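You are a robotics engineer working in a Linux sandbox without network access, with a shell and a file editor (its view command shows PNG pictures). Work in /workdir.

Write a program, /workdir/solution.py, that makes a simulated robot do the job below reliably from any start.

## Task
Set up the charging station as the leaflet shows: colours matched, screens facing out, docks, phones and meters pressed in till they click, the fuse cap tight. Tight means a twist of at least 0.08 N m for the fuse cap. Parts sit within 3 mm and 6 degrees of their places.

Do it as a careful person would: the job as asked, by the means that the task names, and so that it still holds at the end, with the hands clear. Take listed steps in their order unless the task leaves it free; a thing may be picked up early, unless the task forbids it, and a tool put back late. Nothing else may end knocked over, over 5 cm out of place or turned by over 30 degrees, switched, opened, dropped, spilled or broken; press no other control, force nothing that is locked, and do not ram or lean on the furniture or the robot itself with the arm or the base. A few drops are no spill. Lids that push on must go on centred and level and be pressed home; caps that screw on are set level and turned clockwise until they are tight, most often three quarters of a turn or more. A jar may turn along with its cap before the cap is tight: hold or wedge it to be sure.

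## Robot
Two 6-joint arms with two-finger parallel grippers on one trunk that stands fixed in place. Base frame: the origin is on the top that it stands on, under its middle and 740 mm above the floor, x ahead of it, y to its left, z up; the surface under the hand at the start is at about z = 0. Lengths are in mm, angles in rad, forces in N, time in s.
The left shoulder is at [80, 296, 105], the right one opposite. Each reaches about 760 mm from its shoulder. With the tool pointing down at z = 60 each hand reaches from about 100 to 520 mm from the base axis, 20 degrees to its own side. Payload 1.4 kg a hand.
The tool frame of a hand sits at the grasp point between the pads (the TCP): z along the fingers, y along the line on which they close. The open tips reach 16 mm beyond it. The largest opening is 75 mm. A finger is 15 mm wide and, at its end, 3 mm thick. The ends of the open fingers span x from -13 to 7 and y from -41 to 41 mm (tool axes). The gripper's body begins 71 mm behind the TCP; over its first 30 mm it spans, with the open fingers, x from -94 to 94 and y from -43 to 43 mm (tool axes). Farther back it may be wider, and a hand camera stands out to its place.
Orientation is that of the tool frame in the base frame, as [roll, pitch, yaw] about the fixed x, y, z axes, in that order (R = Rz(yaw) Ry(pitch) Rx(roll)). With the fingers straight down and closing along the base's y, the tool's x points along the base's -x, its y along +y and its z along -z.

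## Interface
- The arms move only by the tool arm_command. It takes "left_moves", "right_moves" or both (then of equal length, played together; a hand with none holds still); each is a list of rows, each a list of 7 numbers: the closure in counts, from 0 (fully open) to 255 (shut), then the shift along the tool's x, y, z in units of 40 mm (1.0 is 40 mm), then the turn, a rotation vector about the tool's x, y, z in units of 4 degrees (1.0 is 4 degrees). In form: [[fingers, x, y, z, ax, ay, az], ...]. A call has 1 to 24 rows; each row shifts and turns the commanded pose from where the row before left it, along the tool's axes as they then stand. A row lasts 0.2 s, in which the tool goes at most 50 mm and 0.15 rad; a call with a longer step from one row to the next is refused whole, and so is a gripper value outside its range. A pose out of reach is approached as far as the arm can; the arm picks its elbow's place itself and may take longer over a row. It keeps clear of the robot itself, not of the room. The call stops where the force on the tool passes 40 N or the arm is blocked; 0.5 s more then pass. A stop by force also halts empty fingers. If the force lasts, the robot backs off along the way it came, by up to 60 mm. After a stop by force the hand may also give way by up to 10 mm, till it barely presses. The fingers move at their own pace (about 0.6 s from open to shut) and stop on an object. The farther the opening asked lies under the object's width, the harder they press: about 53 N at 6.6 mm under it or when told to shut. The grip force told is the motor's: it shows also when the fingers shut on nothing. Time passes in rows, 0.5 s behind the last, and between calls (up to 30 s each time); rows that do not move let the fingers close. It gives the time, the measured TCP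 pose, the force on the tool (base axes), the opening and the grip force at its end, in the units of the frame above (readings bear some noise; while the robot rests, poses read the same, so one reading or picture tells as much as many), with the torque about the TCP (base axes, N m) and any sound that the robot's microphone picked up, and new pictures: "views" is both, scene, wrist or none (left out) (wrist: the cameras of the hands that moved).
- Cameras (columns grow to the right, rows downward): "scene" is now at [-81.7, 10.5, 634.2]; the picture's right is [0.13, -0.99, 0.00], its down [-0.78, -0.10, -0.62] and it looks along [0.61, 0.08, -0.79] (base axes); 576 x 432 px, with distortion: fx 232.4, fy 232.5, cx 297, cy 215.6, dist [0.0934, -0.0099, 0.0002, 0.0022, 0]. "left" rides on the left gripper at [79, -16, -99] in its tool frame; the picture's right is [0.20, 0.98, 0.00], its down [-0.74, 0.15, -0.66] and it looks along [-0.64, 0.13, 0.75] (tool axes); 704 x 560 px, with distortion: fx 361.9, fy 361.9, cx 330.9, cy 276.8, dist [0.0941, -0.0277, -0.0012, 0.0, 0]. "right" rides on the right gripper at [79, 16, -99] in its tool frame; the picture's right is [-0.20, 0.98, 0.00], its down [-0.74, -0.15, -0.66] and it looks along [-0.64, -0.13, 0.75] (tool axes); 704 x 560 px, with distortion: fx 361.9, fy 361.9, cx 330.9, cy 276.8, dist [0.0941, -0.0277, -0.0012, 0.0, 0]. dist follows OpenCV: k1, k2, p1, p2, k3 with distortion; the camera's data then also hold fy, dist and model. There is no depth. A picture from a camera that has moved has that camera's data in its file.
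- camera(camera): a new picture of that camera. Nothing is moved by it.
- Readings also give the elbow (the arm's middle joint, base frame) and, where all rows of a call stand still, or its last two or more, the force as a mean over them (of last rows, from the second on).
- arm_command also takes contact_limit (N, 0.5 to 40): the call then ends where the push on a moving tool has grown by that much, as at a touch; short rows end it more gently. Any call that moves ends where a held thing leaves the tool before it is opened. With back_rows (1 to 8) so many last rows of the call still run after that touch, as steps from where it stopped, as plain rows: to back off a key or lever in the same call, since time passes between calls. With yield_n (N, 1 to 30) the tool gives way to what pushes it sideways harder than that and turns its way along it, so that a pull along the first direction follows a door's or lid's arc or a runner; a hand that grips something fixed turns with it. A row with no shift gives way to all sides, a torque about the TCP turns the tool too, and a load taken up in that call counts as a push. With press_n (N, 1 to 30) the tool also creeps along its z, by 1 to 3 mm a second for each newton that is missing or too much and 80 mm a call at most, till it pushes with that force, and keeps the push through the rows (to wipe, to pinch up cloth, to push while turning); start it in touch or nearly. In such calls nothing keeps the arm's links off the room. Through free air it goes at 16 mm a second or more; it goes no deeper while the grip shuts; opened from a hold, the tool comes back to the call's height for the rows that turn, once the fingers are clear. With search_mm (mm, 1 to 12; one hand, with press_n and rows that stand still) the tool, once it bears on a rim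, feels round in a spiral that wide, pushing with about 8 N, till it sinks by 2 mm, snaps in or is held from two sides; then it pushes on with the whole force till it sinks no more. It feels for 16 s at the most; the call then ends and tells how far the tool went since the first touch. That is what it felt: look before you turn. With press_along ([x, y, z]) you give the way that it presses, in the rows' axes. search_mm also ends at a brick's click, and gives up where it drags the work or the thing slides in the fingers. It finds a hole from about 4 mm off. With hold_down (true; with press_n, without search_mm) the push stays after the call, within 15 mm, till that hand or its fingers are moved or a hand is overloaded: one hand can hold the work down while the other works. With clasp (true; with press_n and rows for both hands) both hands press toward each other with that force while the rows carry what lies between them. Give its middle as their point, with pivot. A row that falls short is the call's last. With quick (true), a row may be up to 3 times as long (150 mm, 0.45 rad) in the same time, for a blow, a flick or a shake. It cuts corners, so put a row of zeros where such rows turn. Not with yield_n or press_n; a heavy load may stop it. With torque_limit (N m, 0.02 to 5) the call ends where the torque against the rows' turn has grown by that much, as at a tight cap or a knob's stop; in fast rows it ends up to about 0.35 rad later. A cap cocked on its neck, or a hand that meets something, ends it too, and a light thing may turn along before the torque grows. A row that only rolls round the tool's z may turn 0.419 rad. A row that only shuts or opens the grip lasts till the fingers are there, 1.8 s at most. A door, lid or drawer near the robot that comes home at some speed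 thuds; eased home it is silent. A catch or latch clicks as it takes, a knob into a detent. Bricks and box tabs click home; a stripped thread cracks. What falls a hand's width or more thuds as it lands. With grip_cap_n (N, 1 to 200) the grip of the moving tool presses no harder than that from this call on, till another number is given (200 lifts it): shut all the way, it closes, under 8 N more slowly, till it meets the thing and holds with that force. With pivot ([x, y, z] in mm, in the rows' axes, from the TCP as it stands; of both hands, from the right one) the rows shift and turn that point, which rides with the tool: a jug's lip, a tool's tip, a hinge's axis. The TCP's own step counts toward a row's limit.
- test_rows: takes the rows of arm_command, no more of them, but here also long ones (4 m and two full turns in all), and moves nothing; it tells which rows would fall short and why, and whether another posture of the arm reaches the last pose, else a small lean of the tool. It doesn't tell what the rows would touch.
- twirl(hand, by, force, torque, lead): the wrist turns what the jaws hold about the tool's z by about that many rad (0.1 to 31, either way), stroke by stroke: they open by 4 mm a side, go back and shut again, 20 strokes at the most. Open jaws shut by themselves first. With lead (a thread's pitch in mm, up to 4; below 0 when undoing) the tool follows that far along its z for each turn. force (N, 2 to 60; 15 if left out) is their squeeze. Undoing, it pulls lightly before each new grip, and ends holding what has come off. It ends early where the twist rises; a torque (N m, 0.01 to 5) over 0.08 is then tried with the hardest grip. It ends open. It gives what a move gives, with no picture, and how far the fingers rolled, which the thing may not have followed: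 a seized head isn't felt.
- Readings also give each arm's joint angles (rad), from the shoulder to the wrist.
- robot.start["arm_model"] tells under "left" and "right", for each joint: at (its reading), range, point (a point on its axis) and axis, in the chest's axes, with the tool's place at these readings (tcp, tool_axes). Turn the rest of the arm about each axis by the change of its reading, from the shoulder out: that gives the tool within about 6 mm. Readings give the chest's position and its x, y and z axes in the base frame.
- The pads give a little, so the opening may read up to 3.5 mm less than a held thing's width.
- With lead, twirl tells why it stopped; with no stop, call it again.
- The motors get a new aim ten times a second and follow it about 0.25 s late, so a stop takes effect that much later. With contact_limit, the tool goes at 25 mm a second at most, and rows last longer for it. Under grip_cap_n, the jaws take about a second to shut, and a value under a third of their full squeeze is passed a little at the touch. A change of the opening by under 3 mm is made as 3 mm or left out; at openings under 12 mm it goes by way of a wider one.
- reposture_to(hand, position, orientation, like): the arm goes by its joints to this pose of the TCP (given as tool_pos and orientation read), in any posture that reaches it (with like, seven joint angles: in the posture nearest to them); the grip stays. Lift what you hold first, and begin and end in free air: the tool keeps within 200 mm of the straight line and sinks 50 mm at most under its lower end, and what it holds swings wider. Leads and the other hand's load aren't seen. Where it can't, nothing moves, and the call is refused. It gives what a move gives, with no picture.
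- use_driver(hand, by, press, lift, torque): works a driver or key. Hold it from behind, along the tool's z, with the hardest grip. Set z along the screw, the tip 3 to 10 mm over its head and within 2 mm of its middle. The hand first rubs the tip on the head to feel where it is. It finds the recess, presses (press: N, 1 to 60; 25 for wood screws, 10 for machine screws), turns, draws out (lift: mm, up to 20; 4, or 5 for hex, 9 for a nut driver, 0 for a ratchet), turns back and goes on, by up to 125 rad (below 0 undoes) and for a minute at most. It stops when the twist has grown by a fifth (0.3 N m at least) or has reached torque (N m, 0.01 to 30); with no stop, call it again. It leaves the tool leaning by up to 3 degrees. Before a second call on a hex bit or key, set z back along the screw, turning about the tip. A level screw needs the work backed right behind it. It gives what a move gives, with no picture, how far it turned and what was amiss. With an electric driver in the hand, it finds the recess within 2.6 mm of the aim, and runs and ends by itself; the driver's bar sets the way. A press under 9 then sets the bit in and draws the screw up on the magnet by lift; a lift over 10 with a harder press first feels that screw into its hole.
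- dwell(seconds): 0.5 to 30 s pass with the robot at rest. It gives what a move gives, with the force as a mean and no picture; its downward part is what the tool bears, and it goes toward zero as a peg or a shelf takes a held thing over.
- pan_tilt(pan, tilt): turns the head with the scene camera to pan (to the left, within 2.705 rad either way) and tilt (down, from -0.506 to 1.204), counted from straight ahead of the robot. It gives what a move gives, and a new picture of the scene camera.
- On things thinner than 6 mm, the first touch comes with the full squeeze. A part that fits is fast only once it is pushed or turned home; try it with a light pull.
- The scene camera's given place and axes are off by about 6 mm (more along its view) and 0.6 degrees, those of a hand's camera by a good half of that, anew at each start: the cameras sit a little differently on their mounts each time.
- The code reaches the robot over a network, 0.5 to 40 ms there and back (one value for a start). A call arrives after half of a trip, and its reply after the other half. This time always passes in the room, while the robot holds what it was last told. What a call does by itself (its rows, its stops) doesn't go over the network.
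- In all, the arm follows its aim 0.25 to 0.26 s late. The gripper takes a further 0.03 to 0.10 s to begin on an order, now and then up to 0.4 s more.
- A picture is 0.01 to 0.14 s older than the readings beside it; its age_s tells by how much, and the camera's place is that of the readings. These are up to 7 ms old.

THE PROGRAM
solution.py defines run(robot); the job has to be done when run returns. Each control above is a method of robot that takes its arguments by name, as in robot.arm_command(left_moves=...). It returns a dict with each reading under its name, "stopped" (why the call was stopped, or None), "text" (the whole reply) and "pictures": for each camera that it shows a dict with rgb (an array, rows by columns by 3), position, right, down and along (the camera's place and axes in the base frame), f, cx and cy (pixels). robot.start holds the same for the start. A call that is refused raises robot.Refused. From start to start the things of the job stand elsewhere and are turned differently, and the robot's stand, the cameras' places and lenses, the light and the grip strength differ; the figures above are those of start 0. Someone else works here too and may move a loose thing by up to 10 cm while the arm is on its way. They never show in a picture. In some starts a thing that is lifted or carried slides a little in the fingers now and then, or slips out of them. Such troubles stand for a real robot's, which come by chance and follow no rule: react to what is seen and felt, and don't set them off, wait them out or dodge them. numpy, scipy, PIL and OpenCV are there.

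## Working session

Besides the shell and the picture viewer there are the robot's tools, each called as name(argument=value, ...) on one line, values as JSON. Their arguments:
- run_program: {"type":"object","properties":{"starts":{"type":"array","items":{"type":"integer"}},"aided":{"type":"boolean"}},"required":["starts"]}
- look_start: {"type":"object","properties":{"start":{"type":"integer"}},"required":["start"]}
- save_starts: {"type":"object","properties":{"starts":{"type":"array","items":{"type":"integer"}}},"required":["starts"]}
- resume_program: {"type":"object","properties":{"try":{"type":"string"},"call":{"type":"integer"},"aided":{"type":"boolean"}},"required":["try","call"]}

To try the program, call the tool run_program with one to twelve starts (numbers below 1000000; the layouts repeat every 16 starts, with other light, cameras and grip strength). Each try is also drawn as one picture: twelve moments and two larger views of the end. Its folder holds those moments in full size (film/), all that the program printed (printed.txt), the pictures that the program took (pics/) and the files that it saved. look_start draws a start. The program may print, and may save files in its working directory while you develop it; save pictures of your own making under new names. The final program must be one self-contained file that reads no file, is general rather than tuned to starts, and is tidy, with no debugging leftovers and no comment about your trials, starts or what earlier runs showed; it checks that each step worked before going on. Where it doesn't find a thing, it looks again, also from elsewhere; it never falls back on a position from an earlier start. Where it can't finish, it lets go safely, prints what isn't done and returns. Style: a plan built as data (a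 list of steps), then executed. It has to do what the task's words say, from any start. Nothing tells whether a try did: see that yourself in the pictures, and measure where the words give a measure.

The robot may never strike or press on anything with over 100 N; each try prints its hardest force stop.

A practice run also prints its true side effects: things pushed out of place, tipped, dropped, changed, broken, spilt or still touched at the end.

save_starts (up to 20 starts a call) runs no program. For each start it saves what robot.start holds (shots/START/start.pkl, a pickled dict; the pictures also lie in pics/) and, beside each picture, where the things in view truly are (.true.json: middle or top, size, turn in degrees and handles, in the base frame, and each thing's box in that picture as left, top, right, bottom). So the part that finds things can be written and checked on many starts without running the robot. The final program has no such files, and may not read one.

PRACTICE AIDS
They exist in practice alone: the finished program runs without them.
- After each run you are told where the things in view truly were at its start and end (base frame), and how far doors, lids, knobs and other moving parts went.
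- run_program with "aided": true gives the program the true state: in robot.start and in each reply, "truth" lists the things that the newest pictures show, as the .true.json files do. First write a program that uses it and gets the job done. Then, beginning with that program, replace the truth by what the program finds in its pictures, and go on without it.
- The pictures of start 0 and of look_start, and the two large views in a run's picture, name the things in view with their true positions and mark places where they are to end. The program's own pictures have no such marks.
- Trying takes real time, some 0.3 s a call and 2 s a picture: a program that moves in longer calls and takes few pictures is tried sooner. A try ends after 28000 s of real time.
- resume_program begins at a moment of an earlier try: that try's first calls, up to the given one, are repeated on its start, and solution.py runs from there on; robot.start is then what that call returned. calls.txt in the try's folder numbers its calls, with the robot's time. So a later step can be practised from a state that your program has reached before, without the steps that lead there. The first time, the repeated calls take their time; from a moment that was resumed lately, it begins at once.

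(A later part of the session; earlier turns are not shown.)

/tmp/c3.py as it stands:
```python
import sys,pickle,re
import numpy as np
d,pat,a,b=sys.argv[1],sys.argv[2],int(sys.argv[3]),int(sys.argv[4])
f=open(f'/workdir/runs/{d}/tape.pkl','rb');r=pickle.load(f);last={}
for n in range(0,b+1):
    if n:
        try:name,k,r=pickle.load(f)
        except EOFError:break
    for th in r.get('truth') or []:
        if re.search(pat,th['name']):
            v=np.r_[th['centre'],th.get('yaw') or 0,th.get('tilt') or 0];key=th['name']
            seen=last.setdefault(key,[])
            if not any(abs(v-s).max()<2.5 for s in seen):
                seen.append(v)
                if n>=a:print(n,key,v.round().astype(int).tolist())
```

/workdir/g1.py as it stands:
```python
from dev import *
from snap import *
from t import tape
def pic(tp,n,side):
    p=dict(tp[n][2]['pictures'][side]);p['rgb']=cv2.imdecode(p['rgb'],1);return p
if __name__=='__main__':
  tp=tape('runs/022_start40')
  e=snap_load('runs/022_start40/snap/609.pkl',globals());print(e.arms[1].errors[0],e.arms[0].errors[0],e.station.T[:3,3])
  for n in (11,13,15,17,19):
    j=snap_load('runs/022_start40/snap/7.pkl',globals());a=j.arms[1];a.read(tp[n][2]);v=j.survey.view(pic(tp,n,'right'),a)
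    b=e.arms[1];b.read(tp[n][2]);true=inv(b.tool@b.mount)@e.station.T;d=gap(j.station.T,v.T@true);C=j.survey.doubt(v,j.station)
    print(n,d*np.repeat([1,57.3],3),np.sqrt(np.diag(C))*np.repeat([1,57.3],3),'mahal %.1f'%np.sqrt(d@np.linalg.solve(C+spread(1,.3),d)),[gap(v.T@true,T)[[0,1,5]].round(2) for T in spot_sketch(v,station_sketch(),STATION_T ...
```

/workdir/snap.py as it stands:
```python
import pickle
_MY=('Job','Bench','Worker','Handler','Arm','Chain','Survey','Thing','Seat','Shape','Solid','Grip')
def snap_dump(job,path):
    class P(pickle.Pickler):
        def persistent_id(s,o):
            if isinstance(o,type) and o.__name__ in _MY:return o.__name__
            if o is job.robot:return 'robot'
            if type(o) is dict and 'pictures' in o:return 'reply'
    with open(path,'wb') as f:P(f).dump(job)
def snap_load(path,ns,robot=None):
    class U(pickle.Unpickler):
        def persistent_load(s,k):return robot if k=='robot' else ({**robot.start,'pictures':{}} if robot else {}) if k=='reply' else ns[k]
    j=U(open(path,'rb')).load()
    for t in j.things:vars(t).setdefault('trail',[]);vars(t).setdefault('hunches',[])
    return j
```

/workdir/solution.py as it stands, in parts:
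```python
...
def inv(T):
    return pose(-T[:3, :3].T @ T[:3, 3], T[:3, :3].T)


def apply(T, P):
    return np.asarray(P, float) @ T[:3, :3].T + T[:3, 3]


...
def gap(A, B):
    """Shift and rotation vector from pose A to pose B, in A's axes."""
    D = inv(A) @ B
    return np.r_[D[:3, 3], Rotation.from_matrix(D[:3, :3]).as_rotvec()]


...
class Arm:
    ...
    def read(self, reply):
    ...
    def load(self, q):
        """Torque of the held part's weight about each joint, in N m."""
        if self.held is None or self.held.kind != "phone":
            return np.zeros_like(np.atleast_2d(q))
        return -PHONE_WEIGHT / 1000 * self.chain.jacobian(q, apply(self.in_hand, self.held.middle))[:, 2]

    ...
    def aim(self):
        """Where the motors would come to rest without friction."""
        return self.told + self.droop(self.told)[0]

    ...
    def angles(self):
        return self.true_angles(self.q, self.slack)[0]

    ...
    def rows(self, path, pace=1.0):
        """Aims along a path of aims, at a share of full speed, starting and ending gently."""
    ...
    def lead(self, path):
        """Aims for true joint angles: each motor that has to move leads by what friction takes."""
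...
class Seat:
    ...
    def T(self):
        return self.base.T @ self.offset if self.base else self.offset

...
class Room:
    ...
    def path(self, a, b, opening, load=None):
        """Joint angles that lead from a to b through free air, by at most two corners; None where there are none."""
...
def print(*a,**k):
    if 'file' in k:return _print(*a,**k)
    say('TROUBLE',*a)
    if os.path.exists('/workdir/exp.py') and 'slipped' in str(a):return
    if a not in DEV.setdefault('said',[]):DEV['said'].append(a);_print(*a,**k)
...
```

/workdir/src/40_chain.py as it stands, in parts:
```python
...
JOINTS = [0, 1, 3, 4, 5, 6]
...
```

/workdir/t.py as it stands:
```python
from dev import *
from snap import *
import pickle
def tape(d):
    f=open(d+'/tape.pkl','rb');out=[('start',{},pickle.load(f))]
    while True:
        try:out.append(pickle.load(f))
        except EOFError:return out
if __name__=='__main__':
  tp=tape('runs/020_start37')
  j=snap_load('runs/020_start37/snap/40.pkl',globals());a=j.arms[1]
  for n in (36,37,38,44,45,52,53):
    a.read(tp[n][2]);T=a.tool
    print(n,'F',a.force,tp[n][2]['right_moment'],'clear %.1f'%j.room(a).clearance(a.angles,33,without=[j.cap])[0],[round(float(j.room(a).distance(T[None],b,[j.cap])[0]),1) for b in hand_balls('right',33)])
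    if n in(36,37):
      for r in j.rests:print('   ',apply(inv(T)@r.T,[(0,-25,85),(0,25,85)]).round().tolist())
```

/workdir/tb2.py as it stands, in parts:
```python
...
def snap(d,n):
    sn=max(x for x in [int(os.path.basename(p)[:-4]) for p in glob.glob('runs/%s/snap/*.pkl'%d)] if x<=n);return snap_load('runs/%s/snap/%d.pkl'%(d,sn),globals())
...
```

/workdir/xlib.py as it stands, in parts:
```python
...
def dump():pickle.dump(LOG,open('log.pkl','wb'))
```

View /workdir/v/a.png

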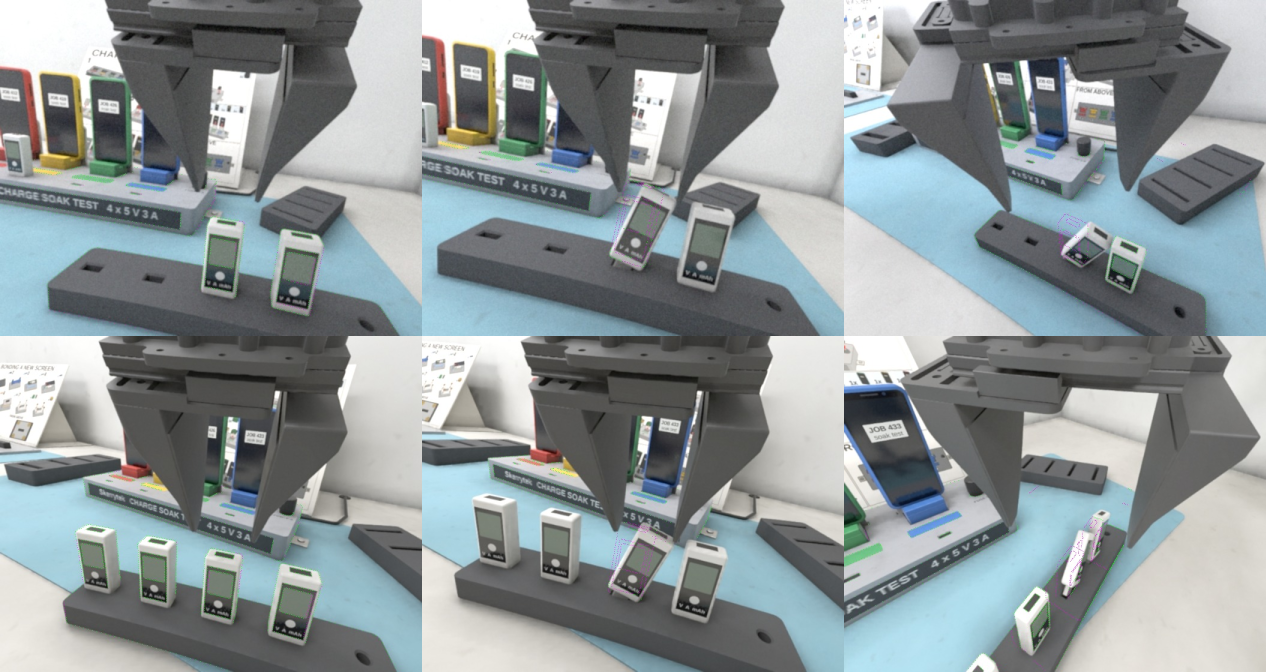

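```bash
cd /workdir; cat > /tmp/appr.py <<'E'
import pickle,sys,numpy as np,cv2,os
d=sys.argv[1];os.makedirs('/tmp/rp',exist_ok=True);os.chdir('/tmp/rp')
g={};exec(open(d+'/solution.py').read(),g);g['DEV']['log']=open('/dev/null','w');g['DEV']['img']=False
out=[];cur={}
H=g['Handler'];A=g['Arm'];old=H.close_on;of=A.follow
def co(j,part,grip):
    cur.update(part=part,grip=grip)
    try:old(j,part,grip)
    finally:cur.clear()
def fol(a,path,pace=1.0,**k):
    if cur and pace==0.3 and k.get('look'):
        G=cur['part'].T@cur['grip'].T;P=cur['part'].T.copy();rec=dict(n=g['DEV']['n'],kind=cur['part'].kind,side=a.side,G=G,P=P,before=a.tool,q0=a.q.copy(),aim0=a.aim.copy(),path=np.array(path),true0=a.angles.copy(),slack=a.slack.copy(),rows=a.lead(a.rows(np.r_[[a.angles],np.reshape(path,(-1,6))],0.85*pace)),errors=a.errors.copy())
        r=of(a,path,pace,**k);rec.update(after=a.tool,q1=a.q.copy());out.append(rec);return r
    return of(a,path,pace,**k)
H.close_on=co;A.follow=fol
r=g['Tap'](g['Replay'](d))
try:g['_run'](r)
except EOFError:pass
pickle.dump(out,open('/tmp/appr_%s.pkl'%d.split('/')[-1],'wb'))
E
for s in 116 119; do timeout 550 python /tmp/appr.py /workdir/runs/033_start$s >/dev/null 2>&1 & done; wait; cat > /tmp/ap2.py <<'E'
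import sys;sys.path.insert(0,'/workdir')
from g1 import *
import glob
for f in sorted(glob.glob('/tmp/appr_*.pkl')):
    for r in pickle.load(open(f,'rb')):
        if len(sys.argv)>1 and r['kind'] not in sys.argv[1:]:continue
        tip=lambda T:apply(inv(r['G'])@T,(0,0,14))-(0,0,14)
        print(f[-7:-4],r['n'],r['kind'],r['side'][0],'hover',tip(r['before']).round(1),np.degrees(gap(r['G'],r['before'])[3:]).round(1),'after',tip(r['after']).round(1),'dq',((r['path'][-1]-r['true0'])*1000).round())
E
python /tmp/ap2.py
```

```text
116 15 fuse r hover [-11.2  -1.6 -31.6] [-0.2  0.6  0.4] after [-1.8 -0.3 -4.8] dq [   2.   15.  105. -131.   -6.   -2.]
116 40 cap r hover [ -9.3  -1.1 -34.2] [-0.4  0.5  0.5] after [-2.  -0.6 -5.8] dq [  15.   10.  119. -144.   -3.   10.]
116 137 rest l hover [-41.4  -1.1 -38.8] [ 0.2 -3.  -0.2] after [-3.9  0.5 -1.8] dq [ -8.  32. 114. -93. -18.   8.]
116 168 rest l hover [  9.8   0.2 -60. ] [ 0.2 -0.  -0.1] after [-1.2  0.1 -4.1] dq [  -4.  118.   30. -147.    2.   -5.]
116 192 rest r hover [-28.4   1.8 -37. ] [0.3 1.4 0.2] after [-3.5  2.1 -5.6] dq [  11.  -14.  191. -193.   20.   -1.]
116 215 rest l hover [-22.5  -0.4 -40. ] [-0.1  0.3  0.2] after [-3.6 -0.4 -5. ] dq [  -2.  -22.  201. -186.    1.    0.]
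116 238 rest r hover [-34.5   0.1 -33. ] [0.5 0.6 0.3] after [-3.7  0.8 -2.7] dq [  -1.   19.  155. -191.   -0.  -15.]
116 261 rest r hover [-27.3  -1.3 -39. ] [ 0.5 -0.2  0.3] after [-2.9  0.4 -3.7] dq [  -2.    0.  168. -173.  -10.   -9.]
116 287 dock l hover [-14.2   1.9 -25.3] [-0.2  0.5  0. ] after [-2.3  0.8 -5.1] dq [   1.   27.   75. -101.   -9.    1.]
116 319 dock l hover [-19.5  -0.1 -19.2] [ 1.2 -0.8  0. ] after [-7.3 -0.2 -6.9] dq [   6.  -23.  127. -114.   27.   10.]
116 329 dock l hover [-20.2   1.1 -24.3] [ 0.9 -0.3 -0.4] after [-6.5 -0.9 -6.1] dq [   9.  -34.  169. -149.   19.    8.]
116 346 dock l hover [-12.1  -3.3 -18.6] [ 1.6  1.  -0.6] after [-4.9 -0.8 -3.7] dq [   4.  -34.  143. -150.    9.   16.]
116 362 dock l hover [ -3.1  -1.4 -35.8] [-0.1  0.1  0.6] after [-2.4  1.1 -2.8] dq [ -46.   97.   32. -144.  -25.  -33.]
116 393 dock l hover [ -1.1  -1.7 -98.1] [ 0.6 -0.4  0.4] after [-0.8 -0.  -5.4] dq [  -3.   33.  356. -376.   -1.    4.]
116 408 dock l hover [-17.    0.1 -24.6] [-0.1 -0.3 -0.2] after [-3.4  0.4 -4.4] dq [  -7.   36.   73. -114.   -8.  -12.]
116 433 dock r hover [-11.8   2.2 -35.5] [-0.3 -0.3 -0. ] after [-2.5  1.  -4.8] dq [  -2.   18.  103. -114.   -1.    1.]
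116 452 dock l hover [-11.9   1.6 -25.8] [-0.2  0.9 -0.3] after [-3.1 -0.3 -4.5] dq [  -1.   43.   69. -128.    2.   -9.]
116 476 phone l hover [-33.7  -2.9 -60.9] [ 0.  -0.6 -0.6] after [-3.3 -1.4 -4.3] dq [  -9.   -2.  255. -242.   -3.  -19.]
116 498 phone l hover [-28.8  -0.5 -61.6] [-0. -0. -1.] after [-1.4 -1.8 -4.6] dq [   2.  -13.  264. -251.    0.  -16.]
116 518 phone l hover [-29.6   0.  -45.7] [0.2 1.1 0.1] after [-3.  -0.7 -3.6] dq [   2.  -27.  235. -227.    3.    4.]
116 539 phone l hover [-33.    1.  -49.1] [ 0.3 -0.6  0. ] after [-3.7  0.5 -5.7] dq [   4.  -13.  229. -205.    8.    4.]
116 562 meter l hover [-18.5   2.7 -34.4] [-0.5 -0.5  0.3] after [-3.  -0.2 -4.2] dq [  -7.   29.   98. -132.  -14.   -3.]
116 584 meter l hover [-19.8   1.7 -33. ] [-1.   0.3  0.7] after [-2.2  0.7 -4. ] dq [  -4.    5.  130. -158.   -5.   -4.]
116 605 meter l hover [-23.2   1.3 -38.2] [-0.4  0.2  0.5] after [-14.   -8.2 -17.1] dq [  -5.   -0.  160. -172.   -2.   -2.]
116 703 meter r hover [-29.6   3.5 -36.5] [-0.3 -0.2 -0. ] after [-24.    3.1  -5.3] dq [  -2.   33.  148. -175.    1.    1.]
116 713 meter r hover [-23.2   1.8 -41.8] [-0.4 -0.2  0.1] after [-1.9  0.9 -5.9] dq [   7.   26.  151. -167.    7.    6.]
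119 15 fuse r hover [ -9.8   1.2 -30.3] [-0.9  1.1  0.8] after [-1.7  0.6 -4.9] dq [   5.   33.   80. -119.   25.  -12.]
119 42 cap l hover [-13.4   0.7 -32.5] [ 0.1  0.1 -0. ] after [-1.9  0.4 -5.5] dq [   2.   33.   91. -126.    2.    2.]
119 152 rest r hover [-35.   -1.4 -33.6] [-0.3 -0.6  1.4] after [-3.7 -0.4 -3. ] dq [  14.   35.  144. -171.   17.  -15.]
119 183 rest l hover [-24.1  -1.5 -42.9] [0.1 0.  0.1] after [-5.2 -0.3 -8.3] dq [  -3.   -6.  184. -179.    0.   -0.]
119 205 rest r hover [-35.3   1.1 -34.5] [-0.1 -0.3  0.4] after [-4.3  0.1 -3.9] dq [  -2.   39.  141. -176.    0.   -8.]
119 227 rest l hover [-22.6   1.4 -41.8] [-0.6 -0.5  0.1] after [-4.1 -1.5 -6. ] dq [  -3.   -4.  173. -167.  -15.   -1.]
119 252 rest r hover [-42.5   1.5 -24.9] [ 0.2 -0.   0.4] after [-4.5  0.3 -1.4] dq [  -5.   85.  111. -194.   -7.   -9.]
119 272 rest r hover [-33.2   1.4 -34.1] [-0.1 -0.6  0.8] after [-3.9 -0.5 -2.8] dq [   0.   39.  117. -145.    3.  -16.]
119 296 dock l hover [-18.2   0.1 -36.6] [-0.8  0.6  0.1] after [-2.2  0.5 -5. ] dq [  -3.   52.   87. -120.   -8.   -9.]
119 323 dock l hover [-15.    0.5 -24.6] [-0.1  0.2 -0. ] after [-1.3 -0.3 -4.1] dq [  -3.   31.   74. -102.   -3.   -5.]
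119 345 dock l hover [-14.6   1.1 -25.1] [-0.2  0.2  0.1] after [-3.   0.5 -4.2] dq [   3.   37.   77. -116.   -3.    4.]
119 359 dock l hover [-14.5  -0.6 -26.1] [-0.   0.3 -0.4] after [-3.   0.3 -4.8] dq [   1.   35.   73. -109.   -5.   -5.]
119 386 dock r hover [-19.6  -0.7 -26.4] [-0.1  0.4  0.2] after [-2.9  1.1 -3.2] dq [   4.   23.   80. -105.    8.   -1.]
119 404 dock l hover [ -1.2   4.5 -37.7] [-0.6  0.4  0.3] after [-4.1  0.1 -4.9] dq [ -39.  109.   29. -161.  -25.  -34.]
119 427 phone l hover [-33.1  -1.8 -60.6] [-0.1 -0.4 -1. ] after [-2.  -0.6 -5.3] dq [  -6.   -1.  254. -245.   -1.  -25.]
119 448 phone l hover [-33.2  -1.7 -62.3] [ 0.1 -0.4 -0.6] after [-1.3  0.1 -4.9] dq [  -2.  -10.  272. -256.    4.  -14.]
119 469 phone l hover [-27.   -0.  -45.3] [ 0.1  0.2 -0.7] after [-2.1  0.  -4.1] dq [   1.  -24.  226. -206.    0.  -11.]
119 490 phone l hover [-32.5   1.2 -46.4] [ 0.  -0.5 -0.2] after [-1.7  0.5 -3.5] dq [   0.  -66.  313. -240.    3.   -4.]
119 509 meter l hover [-18.5   1.9 -35.1] [-0.7  0.1 -0.6] after [-10.5  -9.8 -18.7] dq [   2.   16.  120. -149.   -2.  -14.]
119 601 meter l hover [-17.8   0.9 -37.8] [-0.2  0.1  0. ] after [-2.5  0.2 -5.6] dq [  -2.   22.  130. -157.    1.   -4.]
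119 627 meter l hover [-20.6   0.4 -34.8] [-0.5 -0.1  0.5] after [-2.6 -1.1 -4.5] dq [  -3.   15.  127. -153.   -5.    2.]
119 655 meter r hover [-12.   13.3 -41.5] [ 0.  -0.1 -0.9] after [-2.8  1.8 -3.1] dq [ -72.  108.   79. -206.  -52.  -39.]
```

```bash
cd /workdir; grep -n "TROUBLE\|TEXT.*\(block\|reach\|force\|stopp\)" runs/033_start116/log.txt | head -14 | cut -c1-230; n=$(grep -n "arm was stopped" runs/033_start116/log.txt | head -1 | cut -d: -f1); sed -n "$((n-12)),$((n+3))p" runs/033_start116/log.txt | cut -c1-220
```

```text
158: 271.0 #123    TEXT arm_command stopped in row 19 (right hand): the torque grew by the amount asked; the commanded pose is now the measured one ['stopped in row 19 (right hand): the torque grew by the amount asked; the command
166: 282.8 #129    TEXT arm_command stopped in row 10 (right hand): the torque grew by the amount asked; the commanded pose is now the measured one ['stopped in row 10 (right hand): the torque grew by the amount asked; the command
195: 318.7 #146    TEXT arm_command stopped in row 20 (left hand): the arm was blocked; the commanded pose is now the measured one ['stopped in row 20 (left hand): the arm was blocked; the commanded pose is now the measured one']
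197: 318.7 #146 TROUBLE the arm was stopped on its way; trying another way
198: 320.2 #148    TEXT arm_command stopped in row 1 (left hand): the arm was blocked; the commanded pose is now the measured one ['stopped in row 1 (left hand): the arm was blocked; the commanded pose is now the measured one']
200: 320.2 #148 TROUBLE the arm was stopped on its way; trying another way
525: 608.4 #324 TROUBLE the yellow dock: the fingers missed the yellow dock
540: 632.7 #336 TROUBLE the hand is caught; trying another way
1124:1085.7 #610 TROUBLE the green bay's meter: the fingers missed the meter
1359:1450.6 #699 TROUBLE the green bay's meter: the meter was not found
1373:1465.3 #708 TROUBLE the green bay's meter: the fingers missed the meter
1567:1748.2 #797 TROUBLE the green bay's meter: the meter was not found
1568:1748.2 #797 TROUBLE the green bay's meter: no meter got into its seat
1569:1748.2 #797 TROUBLE the green bay's meter: no meter got into its seat
 301.8 #138     move l 0.3 err [ 1.3  -0.13 -0.9 ] dq [-2.  2.  1. -5.  0.  1.] lag [ -4.  27.  15.  -9. -11.   9.] 
 303.0 #139     move l 0.2 err [-1.43 -2.41  3.64] dq [  3.  -1. -10.   4.  -2.  -0.] lag [  3. -29.  25. -18.   1. -10.] 
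 304.0 #140     move l 0.2 err [ 1.15  1.69 -4.39] dq [ -3.  -1.  16. -11.  -0.  -0.] lag [-3. -0. -0. -4. 11. -0.] 
 305.4 #141     fingers 0 49.9 49.7
 308.3 #142     move l 0.15 err [  1.66  -2.13 -10.1 ] dq [  0.  20.   1. -16.  -0.  -1.] lag [ -1.  10. -16.  30.   1.   1.] 
 308.3 #142    held True 52 1.00 [ 0.09 -2.41 -0.65 -2.33  0.61 -0.03]
 311.1 #143     move l 0.15 err [ 1.81 -2.36 -7.49] dq [ -0. -47. 128. -85.  -0.  -1.] lag [  -0.   77. -143.   99.    1.    1.] 
 311.1 #143    held True 52 1.00 [ 0.05  0.04  0.02 -0.12  0.36 -0.09]
 313.2 #144     move l 0.15 err [  9.79 -12.62  45.82] dq [ -0. -75.  34. -71.   2.  -1.] lag [ -0. 106. -50.  86.  -5.   1.] 
 313.2 #144    held True 174 0.48 [-17.02  -3.83   1.83   0.8    4.39   0.34]
 318.7 #146    TEXT arm_command stopped in row 20 (left hand): the arm was blocked; the commanded pose is now the measured one ['stopped in row 20 (left hand): the arm was blocked; the commanded pose is now the measured 
 318.7 #146     move l 0.7 err [  78.14 -221.59    4.3 ] dq [  390.  1115. -1836.  1029.   106.   149.] lag [ 0.  5.  2.  3. -0. -0.] stopped in row 20 (left hand): the arm was blocked; the commanded pose is now the meas
 318.7 #146 TROUBLE the arm was stopped on its way; trying another way
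 320.2 #148    TEXT arm_command stopped in row 1 (left hand): the arm was blocked; the commanded pose is now the measured one ['stopped in row 1 (left hand): the arm was blocked; the commanded pose is now the measured on
 320.2 #148     move l 0.7 err [ 67.87 239.23 -25.36] dq [-410.   89. -238.  517. -114.  -48.] lag [ 0.  5.  2.  2. -0. -0.] stopped in row 1 (left hand): the arm was blocked; the commanded pose is now the measured one
 320.2 #148 TROUBLE the arm was stopped on its way; trying another way
```

```bash
cd /workdir; grep " #3[1-9][0-9] " runs/033_start116/log.txt | grep -v "fit station\|sight" | sed -n '1,75p' | cut -c1-170 | sed 's/dq \[.*\] lag/lag/'
```

```text
 579.7 #310     press 14 [-3.71 -1.33 -5.52] F [-0.1 -0.5 18. ] 
 580.8 #311    TEXT arm_command None ['heard: snap']
 580.8 #311     press 18 [-5.6  -1.24 -9.8 ] F [ 2.  -0.7 21.3] 
 582.4 #312     press 14.0 [-0.24 -2.09 -4.64] F [ 1.8  0.  -0.3] 
 582.4 #312    held True 112 0.82 [-0.05  0.09  0.43  0.07  0.03 -0.4 ]
 582.4 #312   miss [ 1.04 -0.29 -3.45 -0.29 -0.31 -0.23] depth 8.5 F [ 1.8  0.  -0.3]
 584.2 #314     fingers 51.2 51.0 0.0
 586.0 #315     move l 0.25 err [ 0.12 -0.57  0.24] lag [  5. -12. -23.  24.  10.   7.] 
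 586.0 #315    fit red dock ok 83 0.83 [ 1.13 -0.08 -0.1   0.04 -0.11  0.18]
 586.0 #315 STEP the yellow dock
 592.1 #317     move l 1.0 err [ 0.12  0.24 -1.79] lag [  5.  29. -22.  -4.   5.   9.] 
 592.1 #317    fit yellow dock ok 94 0.90 [  3.8  -12.29  -9.06  -0.09   0.86  -8.82]
 592.1 #317 ROUTE yellow dock [642.31 379.14  -7.86] 51 [('left', 't44 z25 w28', array([315.91, 124.2 ])), ('left', 't36 z25 w40', array([457.78, 172.41]))]
 602.9 #319     move l 1.0 err [ 1.52 -0.25  0.8 ] lag [  5.  23.  -4. -15.  13. -10.] 
 602.9 #319    fit yellow dock ok 166 0.90 [ 1.03 -0.2   3.63  0.87 -1.36  1.02]
 604.6 #320     move l 0.3 err [ 0.34 -0.46  4.97] lag [  6. -22.  20. -19.  16.  11.] 
 604.6 #320    fit yellow dock ok 166 0.85 [-1.06  0.13  0.85  0.05 -0.42  0.84]
 605.9 #321     move l 0.2 err [-0.28 -0.42  4.19] lag [  7. -25.  24. -25.  18.  14.] 
 606.9 #322     move l 0.2 err [-0.96  0.86 -6.04] lag [ -0.  17.  18. -15.   8.   6.] 
 608.4 #324     fingers 39 38.9 0.1
 608.4 #324 TROUBLE the yellow dock: the fingers missed the yellow dock
 610.1 #325     move l 0.3 err [ 1.11  0.2  -9.96] lag [-0.  3. -2. 13.  1.  0.] 
 614.2 #327     move l 1.0 err [0.11 0.11 0.04] lag [  8. -24.  15. -12.  16.  12.] 
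 614.2 #327    fit yellow dock ok 83 0.89 [ 9.43 -6.29 -6.23  0.29  1.87 -9.01]
 614.2 #327 ROUTE yellow dock [641.16 380.96  -5.03] 51 [('left', 't44 z25 w28', array([315.89, 124.18])), ('left', 't36 z25 w40', array([457.77, 172.39]))]
 624.5 #329     move l 1.0 err [1.53 1.02 2.62] lag [ -7.  30.  -8. -12. -21. -14.] 
 624.5 #329    fit yellow dock ok 163 0.91 [ 0.87 -2.6   1.36  0.66 -1.82  0.92]
 626.2 #330     move l 0.3 err [-0.07 -0.89  3.81] lag [  6. -19.   7.  -9.  16.   9.] 
 626.2 #330    fit yellow dock ok 165 0.88 [-0.97 -0.1   0.27  0.09 -1.09  0.96]
 627.5 #331     move l 0.2 err [ 0.37 -0.28  2.58] lag [  7. -29.  23. -20.  17.  15.] 
 628.5 #332     move l 0.2 err [ 0.01  0.29 -0.61] lag [ 1.  1.  9. -6. 13.  9.] 
 629.4 #333     fingers 0 27.1 50.4
 630.6 #334     move l 0.15 err [0.44 0.13 0.43] lag [ -0. -28. -17.  16.   0.   1.] 
 630.6 #334    held True 139 0.85 [-2.5   0.9  -0.14  0.11 -0.36  0.63]
 631.9 #335     move l 0.3 err [-1.2  -0.28 -7.29] lag [  0.  -6. -36.  29.   0.  -0.] 
 632.7 #336 TROUBLE the hand is caught; trying another way
 634.8 #338     move l 0.7 err [0.85 2.05 1.  ] lag [ -5.  33. -20.  19. -17.  -7.] 
 634.8 #338    held True 139 0.85 [-0.44  0.08  0.    0.06 -0.62  0.08]
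 634.8 #338   miss [ 0.94  0.48 23.28  0.03 -0.8   0.09] depth 0.0 F [-4.8 -1.7 -0.9]
 636.3 #339     move l 0.2 err [-1.67 -0.43 -3.47] lag [ -1.  32.  -2.  -3. -15.   4.] 
 637.3 #340     move l 0.2 err [-0.15 -0.03 -3.48] lag [ -0.  25. -20.  19. -15. -13.] 
 638.8 #341     lower [-1.24 -0.35  1.5 ] F [-2.1 -0.9  2. ]
 640.7 #343     fingers 39.1 39.2 0.0
 642.5 #344     move l 0.25 err [ 2.56  0.56 -8.52] lag [-1. -5. 19.  6.  1. -1.] 
 642.5 #344    fit yellow dock ok 166 0.90 [ 0.99 -1.83  2.08  0.7  -2.43 -0.72]
 642.5 #344 ROUTE yellow dock [641.81 380.68  -4.92] 50 [('left', 't44 z25 w28', array([190.86,   4.23])), ('left', 't36 z25 w40', array([457.72, 172.45]))]
 646.1 #346     move l 1.0 err [-5.5  -1.15 -7.45] lag [  7. -30.  -5. -21.  16.  -5.] 
 646.1 #346    fit yellow dock ok 160 0.76 [-1.21 -0.55  1.34 -0.48 -1.06  0.96]
 647.8 #347     move l 0.3 err [ 0.31 -1.17  0.96] lag [  4. -30.  20. -16.  14.  11.] 
 647.8 #347    fit yellow dock ok 173 0.87 [-3.22  2.23 -0.69  0.11 -0.22  0.25]
 649.1 #348     move l 0.2 err [1.73 0.2  4.29] lag [ -5. -31.  34. -23.  15.  10.] 
 650.0 #349     move l 0.2 err [1.78 0.86 3.55] lag [ -2. -30.  30. -19.  10.  -1.] 
 651.0 #350     fingers 0 27.1 49.7
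 652.1 #351     move l 0.15 err [1.6  0.37 3.49] lag [ -1. -33.   1.   4.   0.   1.] 
 652.1 #351    held True 144 0.83 [-2.71  0.26 -0.2  -0.42  0.31  0.41]
 653.5 #352     move l 0.3 err [ 0.19 -0.01 -2.6 ] lag [-1. 14.  4.  1.  1. -1.] 
 662.3 #355     move l 0.7 err [0.44 0.33 0.18] lag [  6. -17.  17. -16. -16. -10.] 
 662.3 #355    held True 143 0.83 [-0.5   0.2   0.18  0.05 -0.84  0.15]
 662.3 #355   miss [-1.13  0.39 22.52  0.26 -0.09  0.07] depth 0.0 F [ 2.6 -1.6  0.4]
 663.9 #356     move l 0.2 err [0.63 0.04 0.09] lag [ -8.  14.  17. -15. -18.  -8.] 
 665.4 #357     lower [-1.21 -1.63  2.94] F [-1.   1.9  5.3]
 667.1 #359     fingers 39.1 38.9 0.0
 668.5 #360     move l 0.25 err [ 0.46 -0.57 -1.21] lag [  2. -20. -15.  17.   1.   2.] 
 668.5 #360    fit yellow dock ok 147 0.88 [-0.35 -2.76  2.4  -0.59 -0.34 -0.88]
 668.5 #360 ROUTE yellow dock [189.58   3.94   1.6 ] -41 [('left', 't36 z25 w40', array([457.97, 172.48]))]
 674.0 #362     move l 1.0 err [-0.4  -0.38  0.3 ] lag [  5.  -9.  12. -10.  12.   9.] 
 674.0 #362    fit yellow dock ok 128 0.89 [-0.21  3.2   0.2  -0.37  0.58  0.43]
 675.7 #363     move l 0.3 err [ 0.95  0.7  -1.3 ] lag [ -4.  12.   8.  -5. -13.  -4.] 
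 675.7 #363    fit yellow dock ok 157 0.89 [ 0.22 -1.17  0.71 -0.49  0.26 -0.04]
 676.8 #364     move l 0.2 err [ 0.12  0.88 -0.84] lag [  9.  14.  10. -10. -11.  13.] 
 678.2 #365     fingers 0 39.2 50.2
 679.4 #366     move l 0.15 err [ 0.18 -0.93 -0.72] lag [  6. -18. -13.  17.   3.   2.] 
 679.4 #366    held True 180 0.89 [ 0.05  0.31  1.8   0.41 -4.98  0.71]
 681.0 #367     move l 0.3 err [-0.52  0.09 -1.36] lag [  5. -15. -18.  16.  11.   8.] 
 685.4 #369     move l 0.7 err [-0.55  0.68 -1.85] lag [ -4.  20. -25.  22.  -8.  -5.] 
```

```bash
cd /workdir; grep " #1\(3[5-9]\|4[0-9]\|5[0-9]\|6[0-8]\) " runs/033_start116/log.txt | grep "ROUTE\|STEP\|TROUBLE\|miss\|held" | cut -c1-200; cat > /tmp/q.py <<'E'
import sys;sys.path.insert(0,'/workdir')
from tb2 import *
d=sys.argv[1];side=sys.argv[2];a0,a1=int(sys.argv[3]),int(sys.argv[4])
tp=tape('runs/'+d);j=snap(d,a0);a=j.arms[side=='right'];ch=a.chain
sh,up,fo,ha=ch.links
for n in range(a0,a1):
    name,k,r=tp[n];q=np.array(r[side+'_joint angles'])[JOINTS]
    crook=q[2]-ch.home[2]+np.angle(fo/up)
    print(n,name,len(k.get(side+'_moves',[])),q.round(3),'crook %.2f'%crook,r[side+'_tool_pos'],r[side+'_contact_force'],(r['stopped'] or '')[:60])
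print(ch.range.round(2).tolist(),a.errors[0])
E
python /tmp/q.py 033_start116 left 137 153; python /tmp/c3.py 033_start116 'rest' 140 160
```

```text
 308.3 #142    held True 52 1.00 [ 0.09 -2.41 -0.65 -2.33  0.61 -0.03]
 311.1 #143    held True 52 1.00 [ 0.05  0.04  0.02 -0.12  0.36 -0.09]
 313.2 #144    held True 174 0.48 [-17.02  -3.83   1.83   0.8    4.39   0.34]
 318.7 #146 TROUBLE the arm was stopped on its way; trying another way
 320.2 #148 TROUBLE the arm was stopped on its way; trying another way
 325.6 #150    held True 185 0.85 [-1.11  0.52  0.03  0.44  0.75  1.39]
 325.6 #150   miss [ 3.09  1.16 44.87  0.75  0.37  0.6 ] depth 20.0 F [ 2.1 -0.2  1.2]
 329.1 #153    held True 189 0.69 [-4.89  0.66  0.07  0.5   3.32 -0.59]
 329.1 #153   miss [-5.34  0.66 24.93 -0.12  3.31 -0.18] depth 20.0 F [0.2 1.1 1.3]
 331.1 #154    held True 186 0.89 [ 4.19 -0.42  0.26 -0.39 -2.66  0.46]
 331.1 #154   miss [ 2.91 -0.88 25.9  -0.04 -2.24  0.32] depth 20.0 F [2.2 0.1 0.2]
 333.0 #155    held True 185 0.78 [ 0.51 -0.   -0.04  0.05 -0.36  0.99]
 333.0 #155   miss [-0.08  1.68 26.24 -0.06 -0.25  0.75] depth 20.0 F [-1.8  0.2 -0.9]
 337.6 #159    held True 131 0.93 [-0.05  0.07  0.01  0.08  0.04  0.55]
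 337.6 #159   miss [-1.1   0.27 15.98 -0.15  1.25  0.51] depth 20.0 F [-1.5 -1.   1.2]
 343.3 #163    held True 106 0.97 [-0.24 -0.04  0.04 -0.1   0.17  0.63]
 343.3 #163   miss [-0.17 -0.07  0.27 -0.3   0.21  0.17] depth 20.0 F [-0.6 -0.6  3.3]
 347.1 #166 ROUTE back rest [476.53 252.76  15.87] -1 [('left', 't16 z42 w50', array([476.6 , 252.76]))]
137 arm_command 1 [0.95 0.99 0.53 0.8  1.94 0.31] crook 0.29 [462.4, -179.6, 132.6] [-3.1, 4.3, -1.5] 
138 arm_command 6 [0.93 1.02 0.65 0.7  1.92 0.32] crook 0.41 [469.4, -178.8, 81.2] [-0.2, -0.6, 0.8] 
139 arm_command 3 [0.94 1.01 0.67 0.69 1.92 0.31] crook 0.42 [463.8, -183.2, 81.9] [2.8, -4.1, 0.3] 
140 arm_command 2 [0.93 1.01 0.69 0.68 1.92 0.31] crook 0.45 [470.0, -176.1, 74.2] [2.4, -2.1, -0.1] 
141 arm_command 1 [0.93 1.01 0.69 0.68 1.92 0.31] crook 0.45 [470.2, -176.3, 74.3] [1.4, -1.6, 1.1] 
142 arm_command 11 [0.93 1.09 0.46 0.84 1.92 0.31] crook 0.22 [470.4, -178.3, 93.1] [-2.0, 2.3, -0.5] 
143 arm_command 11 [0.93 1.14 0.35 0.89 1.92 0.31] crook 0.11 [471.8, -180.5, 96.4] [0.5, -0.8, 0.0] 
144 arm_command 7 [0.93 1.12 0.24 0.9  1.92 0.31] crook 0.00 [476.9, -186.8, 148.3] [-2.5, 2.0, 6.7] 
145 reposture_to 0 [0.93 1.08 0.24 0.85 1.93 0.31] crook 0.00 [480.3, -190.9, 178.2] [-0.6, 0.3, 2.8] 
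146 arm_command 23 [0.54 1.06 0.26 1.28 1.85 0.23] crook 0.02 [557.7, 43.6, 127.3] [-2.3, 1.3, 0.1] stopped in row 20 (left hand): the arm was blocked; the comm
147 reposture_to 0 [0.54 1.04 0.34 1.24 1.85 0.23] crook 0.10 [556.2, 45.6, 116.2] [-14.1, 8.3, -1.3] 
148 arm_command 12 [0.54 1.08 0.35 1.29 1.85 0.23] crook 0.11 [546.6, 51.8, 88.7] [-11.2, 7.8, 0.3] stopped in row 1 (left hand): the arm was blocked; the comma
149 reposture_to 0 [0.54 1.17 0.26 1.36 1.85 0.23] crook 0.02 [540.9, 55.2, 67.1] [1.0, -0.8, -1.1] 
150 arm_command 19 [ 0.15 -0.03  2.09  0.24  1.74  0.08] crook 1.85 [463.4, 264.7, 114.7] [2.1, -0.2, 1.2] 
151 reposture_to 0 [ 0.15 -0.03  2.09  0.24  1.74  0.08] crook 1.85 [463.8, 264.3, 115.1] [1.4, 0.0, 0.1] 
152 arm_command 3 [ 0.14 -0.04  2.15  0.19  1.72  0.08] crook 1.91 [458.4, 265.1, 103.2] [2.0, 0.2, 1.0] 
[[-2.58, 3.02], [-1.54, 2.06], [0.03, 3.05], [-1.54, 1.54], [0.03, 3.11], [-2.06, 2.06]] [ 0.   -0.05 -0.   -0.08 -0.04 -0.03]
142 back rest [461, -186, 69, -119, 2]
143 back rest [461, -187, 72, -119, 2]
144 back rest [465, -192, 69, -118, 2]
146 back rest [538, 47, 59, -102, 24]
147 back rest [533, 51, 43, -102, 28]
149 back rest [537, 48, 50, -102, 26]
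150 back rest [462, 262, 104, -89, 1]
152 back rest [457, 262, 93, -90, 1]
153 back rest [458, 261, 83, -90, 1]
154 back rest [460, 260, 85, -90, 4]
159 back rest [459, 260, 74, -90, 1]
160 back rest [459, 260, 59, -90, 2]
```

```bash
cd /workdir; n=$(grep -n "did not go into" runs/033_start120/log.txt | head -1 | cut -d: -f1); head -$((n+1)) runs/033_start120/log.txt | tac | sed '/ROUTE/q' | tac | grep "ROUTE\|miss\|lower\|TROUBLE\|wiggle" | cut -c1-150 | head -50
```

```text
 324.1 #165 ROUTE back rest [426.16 -18.22  16.12] 1 [('left', 't28 z68 w50', array([421.55, 215.59]))]
 345.1 #176   miss [-0.83 -4.75 35.33 -0.85  0.32 -0.32] depth 20 F [ 2.  -0.6  0.4]
 348.6 #179   miss [ 0.07  0.6  27.76  0.1   0.07  0.05] depth 20 F [ 1.7 -0.8  0.5]
 353.2 #183     lower [-0.04  0.07 -0.6 ] F [-2.7  0.6  1.5]
 353.2 #183   miss [ 5.86  0.61 19.25  0.35 -2.78  0.68] depth 20 F [-2.7  0.6  1.5]
 358.6 #188   miss [-2.96  2.31 26.33  0.38  1.54  0.17] depth 20 F [ 1.2 -0.8  1.3]
 361.2 #190     lower [ 0.24 -0.04 -1.23] F [-3.1  0.4  1.4]
 361.2 #190   miss [ 0.4  -0.65 18.98  0.09  1.56 -0.19] depth 20 F [-3.1  0.4  1.4]
 364.9 #191     wiggle 4.0 [9.08 3.75 0.22] F [0.5 0.1 1.7] 
 364.9 #191   miss [11.21  2.2  19.37  0.88 -1.17  0.13] depth 20 F [0.5 0.1 1.7]
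 370.3 #196   miss [-3.22 -0.24 26.72  0.1   2.13 -0.04] depth 20 F [-0.3 -0.3  0.9]
 372.0 #197   miss [-3.62  0.65 26.44  0.02  2.7   0.1 ] depth 20 F [ 2.6 -0.5  1.3]
 373.9 #198   miss [-0.5   1.36 25.96  0.1   0.36 -0.08] depth 20 F [ 1.6 -0.6  1.4]
 377.6 #201     lower [-0.31 -0.37 -0.94] F [-2.8  0.2  2.1]
 377.6 #201   miss [ 2.91 -0.7  19.14 -0.23 -2.13 -0.56] depth 20 F [-2.8  0.2  2.1]
 381.3 #202     wiggle 4.0 [9.66 2.4  0.09] F [ 1.8 -1.   1.9] 
 381.3 #202   miss [14.37  0.68 19.31  0.25 -4.74 -0.22] depth 20 F [ 1.8 -1.   1.9]
 387.3 #207   miss [-3.78 -0.24 27.03 -0.15  2.33 -0.2 ] depth 20 F [1.2 0.3 1.4]
 389.0 #208   miss [-0.34  1.84 26.51  0.31  0.34  0.14] depth 20 F [2.1 0.6 0.5]
 395.5 #214     lower [ 0.25 -0.67 -0.89] F [-0.9  0.4  1.2]
 395.5 #214   miss [ 3.87 -1.04 19.24 -0.08 -0.82 -0.02] depth 20 F [-0.9  0.4  1.2]
 400.7 #219   miss [-6.21 -0.29 29.6  -0.16  4.65 -0.43] depth 20 F [-0.8 -0.9  0.7]
 403.3 #220   miss [ 0.16  1.35 25.91  0.12  0.14  0.07] depth 20 F [2.5 0.1 0.7]
 405.1 #221     lower [-0.55  0.48 -1.19] F [-2.4  1.   3.1]
 405.1 #221   miss [ 2.62  1.56 19.16  0.21 -0.89 -0.54] depth 20 F [-2.4  1.   3.1]
 408.8 #222     wiggle 4.0 [10.16  2.87  0.54] F [1.1 0.  1.9] 
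 408.8 #222   miss [13.64  2.96 19.52  0.58 -3.28 -0.18] depth 20 F [1.1 0.  1.9]
 414.4 #227   miss [-2.28  0.96 24.95  0.15  0.89  0.01] depth 20 F [1.  0.5 1.6]
 417.9 #230     lower [-0.16 -0.47 -1.45] F [-2.   0.7  1.5]
 417.9 #230   miss [ 1.94 -1.69 19.01 -0.02 -0.34 -0.03] depth 20 F [-2.   0.7  1.5]
 421.6 #231     wiggle 4.0 [7.45 5.55 0.58] F [0.8 0.1 2.6] 
 421.6 #231   miss [10.46  2.96 19.53  1.12 -2.35  0.26] depth 20 F [0.8 0.1 2.6]
 427.0 #236   miss [-5.94  1.53 29.35 -0.12  4.68 -0.25] depth 20 F [ 0.6 -0.3  1.4]
 429.5 #237   miss [-0.61  2.11 26.77  0.1   0.1   0.18] depth 20 F [3.4 0.1 0.4]
 434.1 #241     lower [-0.63  0.23 -1.4 ] F [-1.8  0.6  2.2]
 434.1 #241   miss [ 0.76  0.23 19.1  -0.19 -2.81  0.23] depth 20 F [-1.8  0.6  2.2]
 437.8 #242     wiggle 4.0 [8.9  3.52 0.72] F [2.4 0.8 2.5] 
 437.8 #242   miss [ 9.5   3.26 19.4   0.28 -3.58  0.17] depth 20 F [2.4 0.8 2.5]
 443.5 #247   miss [-2.5  -0.15 25.5  -0.2   0.83 -0.3 ] depth 20 F [0.5 0.  1.1]
 446.1 #249     lower [-0.31  0.4  -0.8 ] F [-3.4  0.5  3.2]
 446.1 #249   miss [ 4.54  0.91 19.37  0.5  -0.46  0.09] depth 20 F [-3.4  0.5  3.2]
 448.4 #251 TROUBLE the back rest did not go into its seat; trying another way
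```

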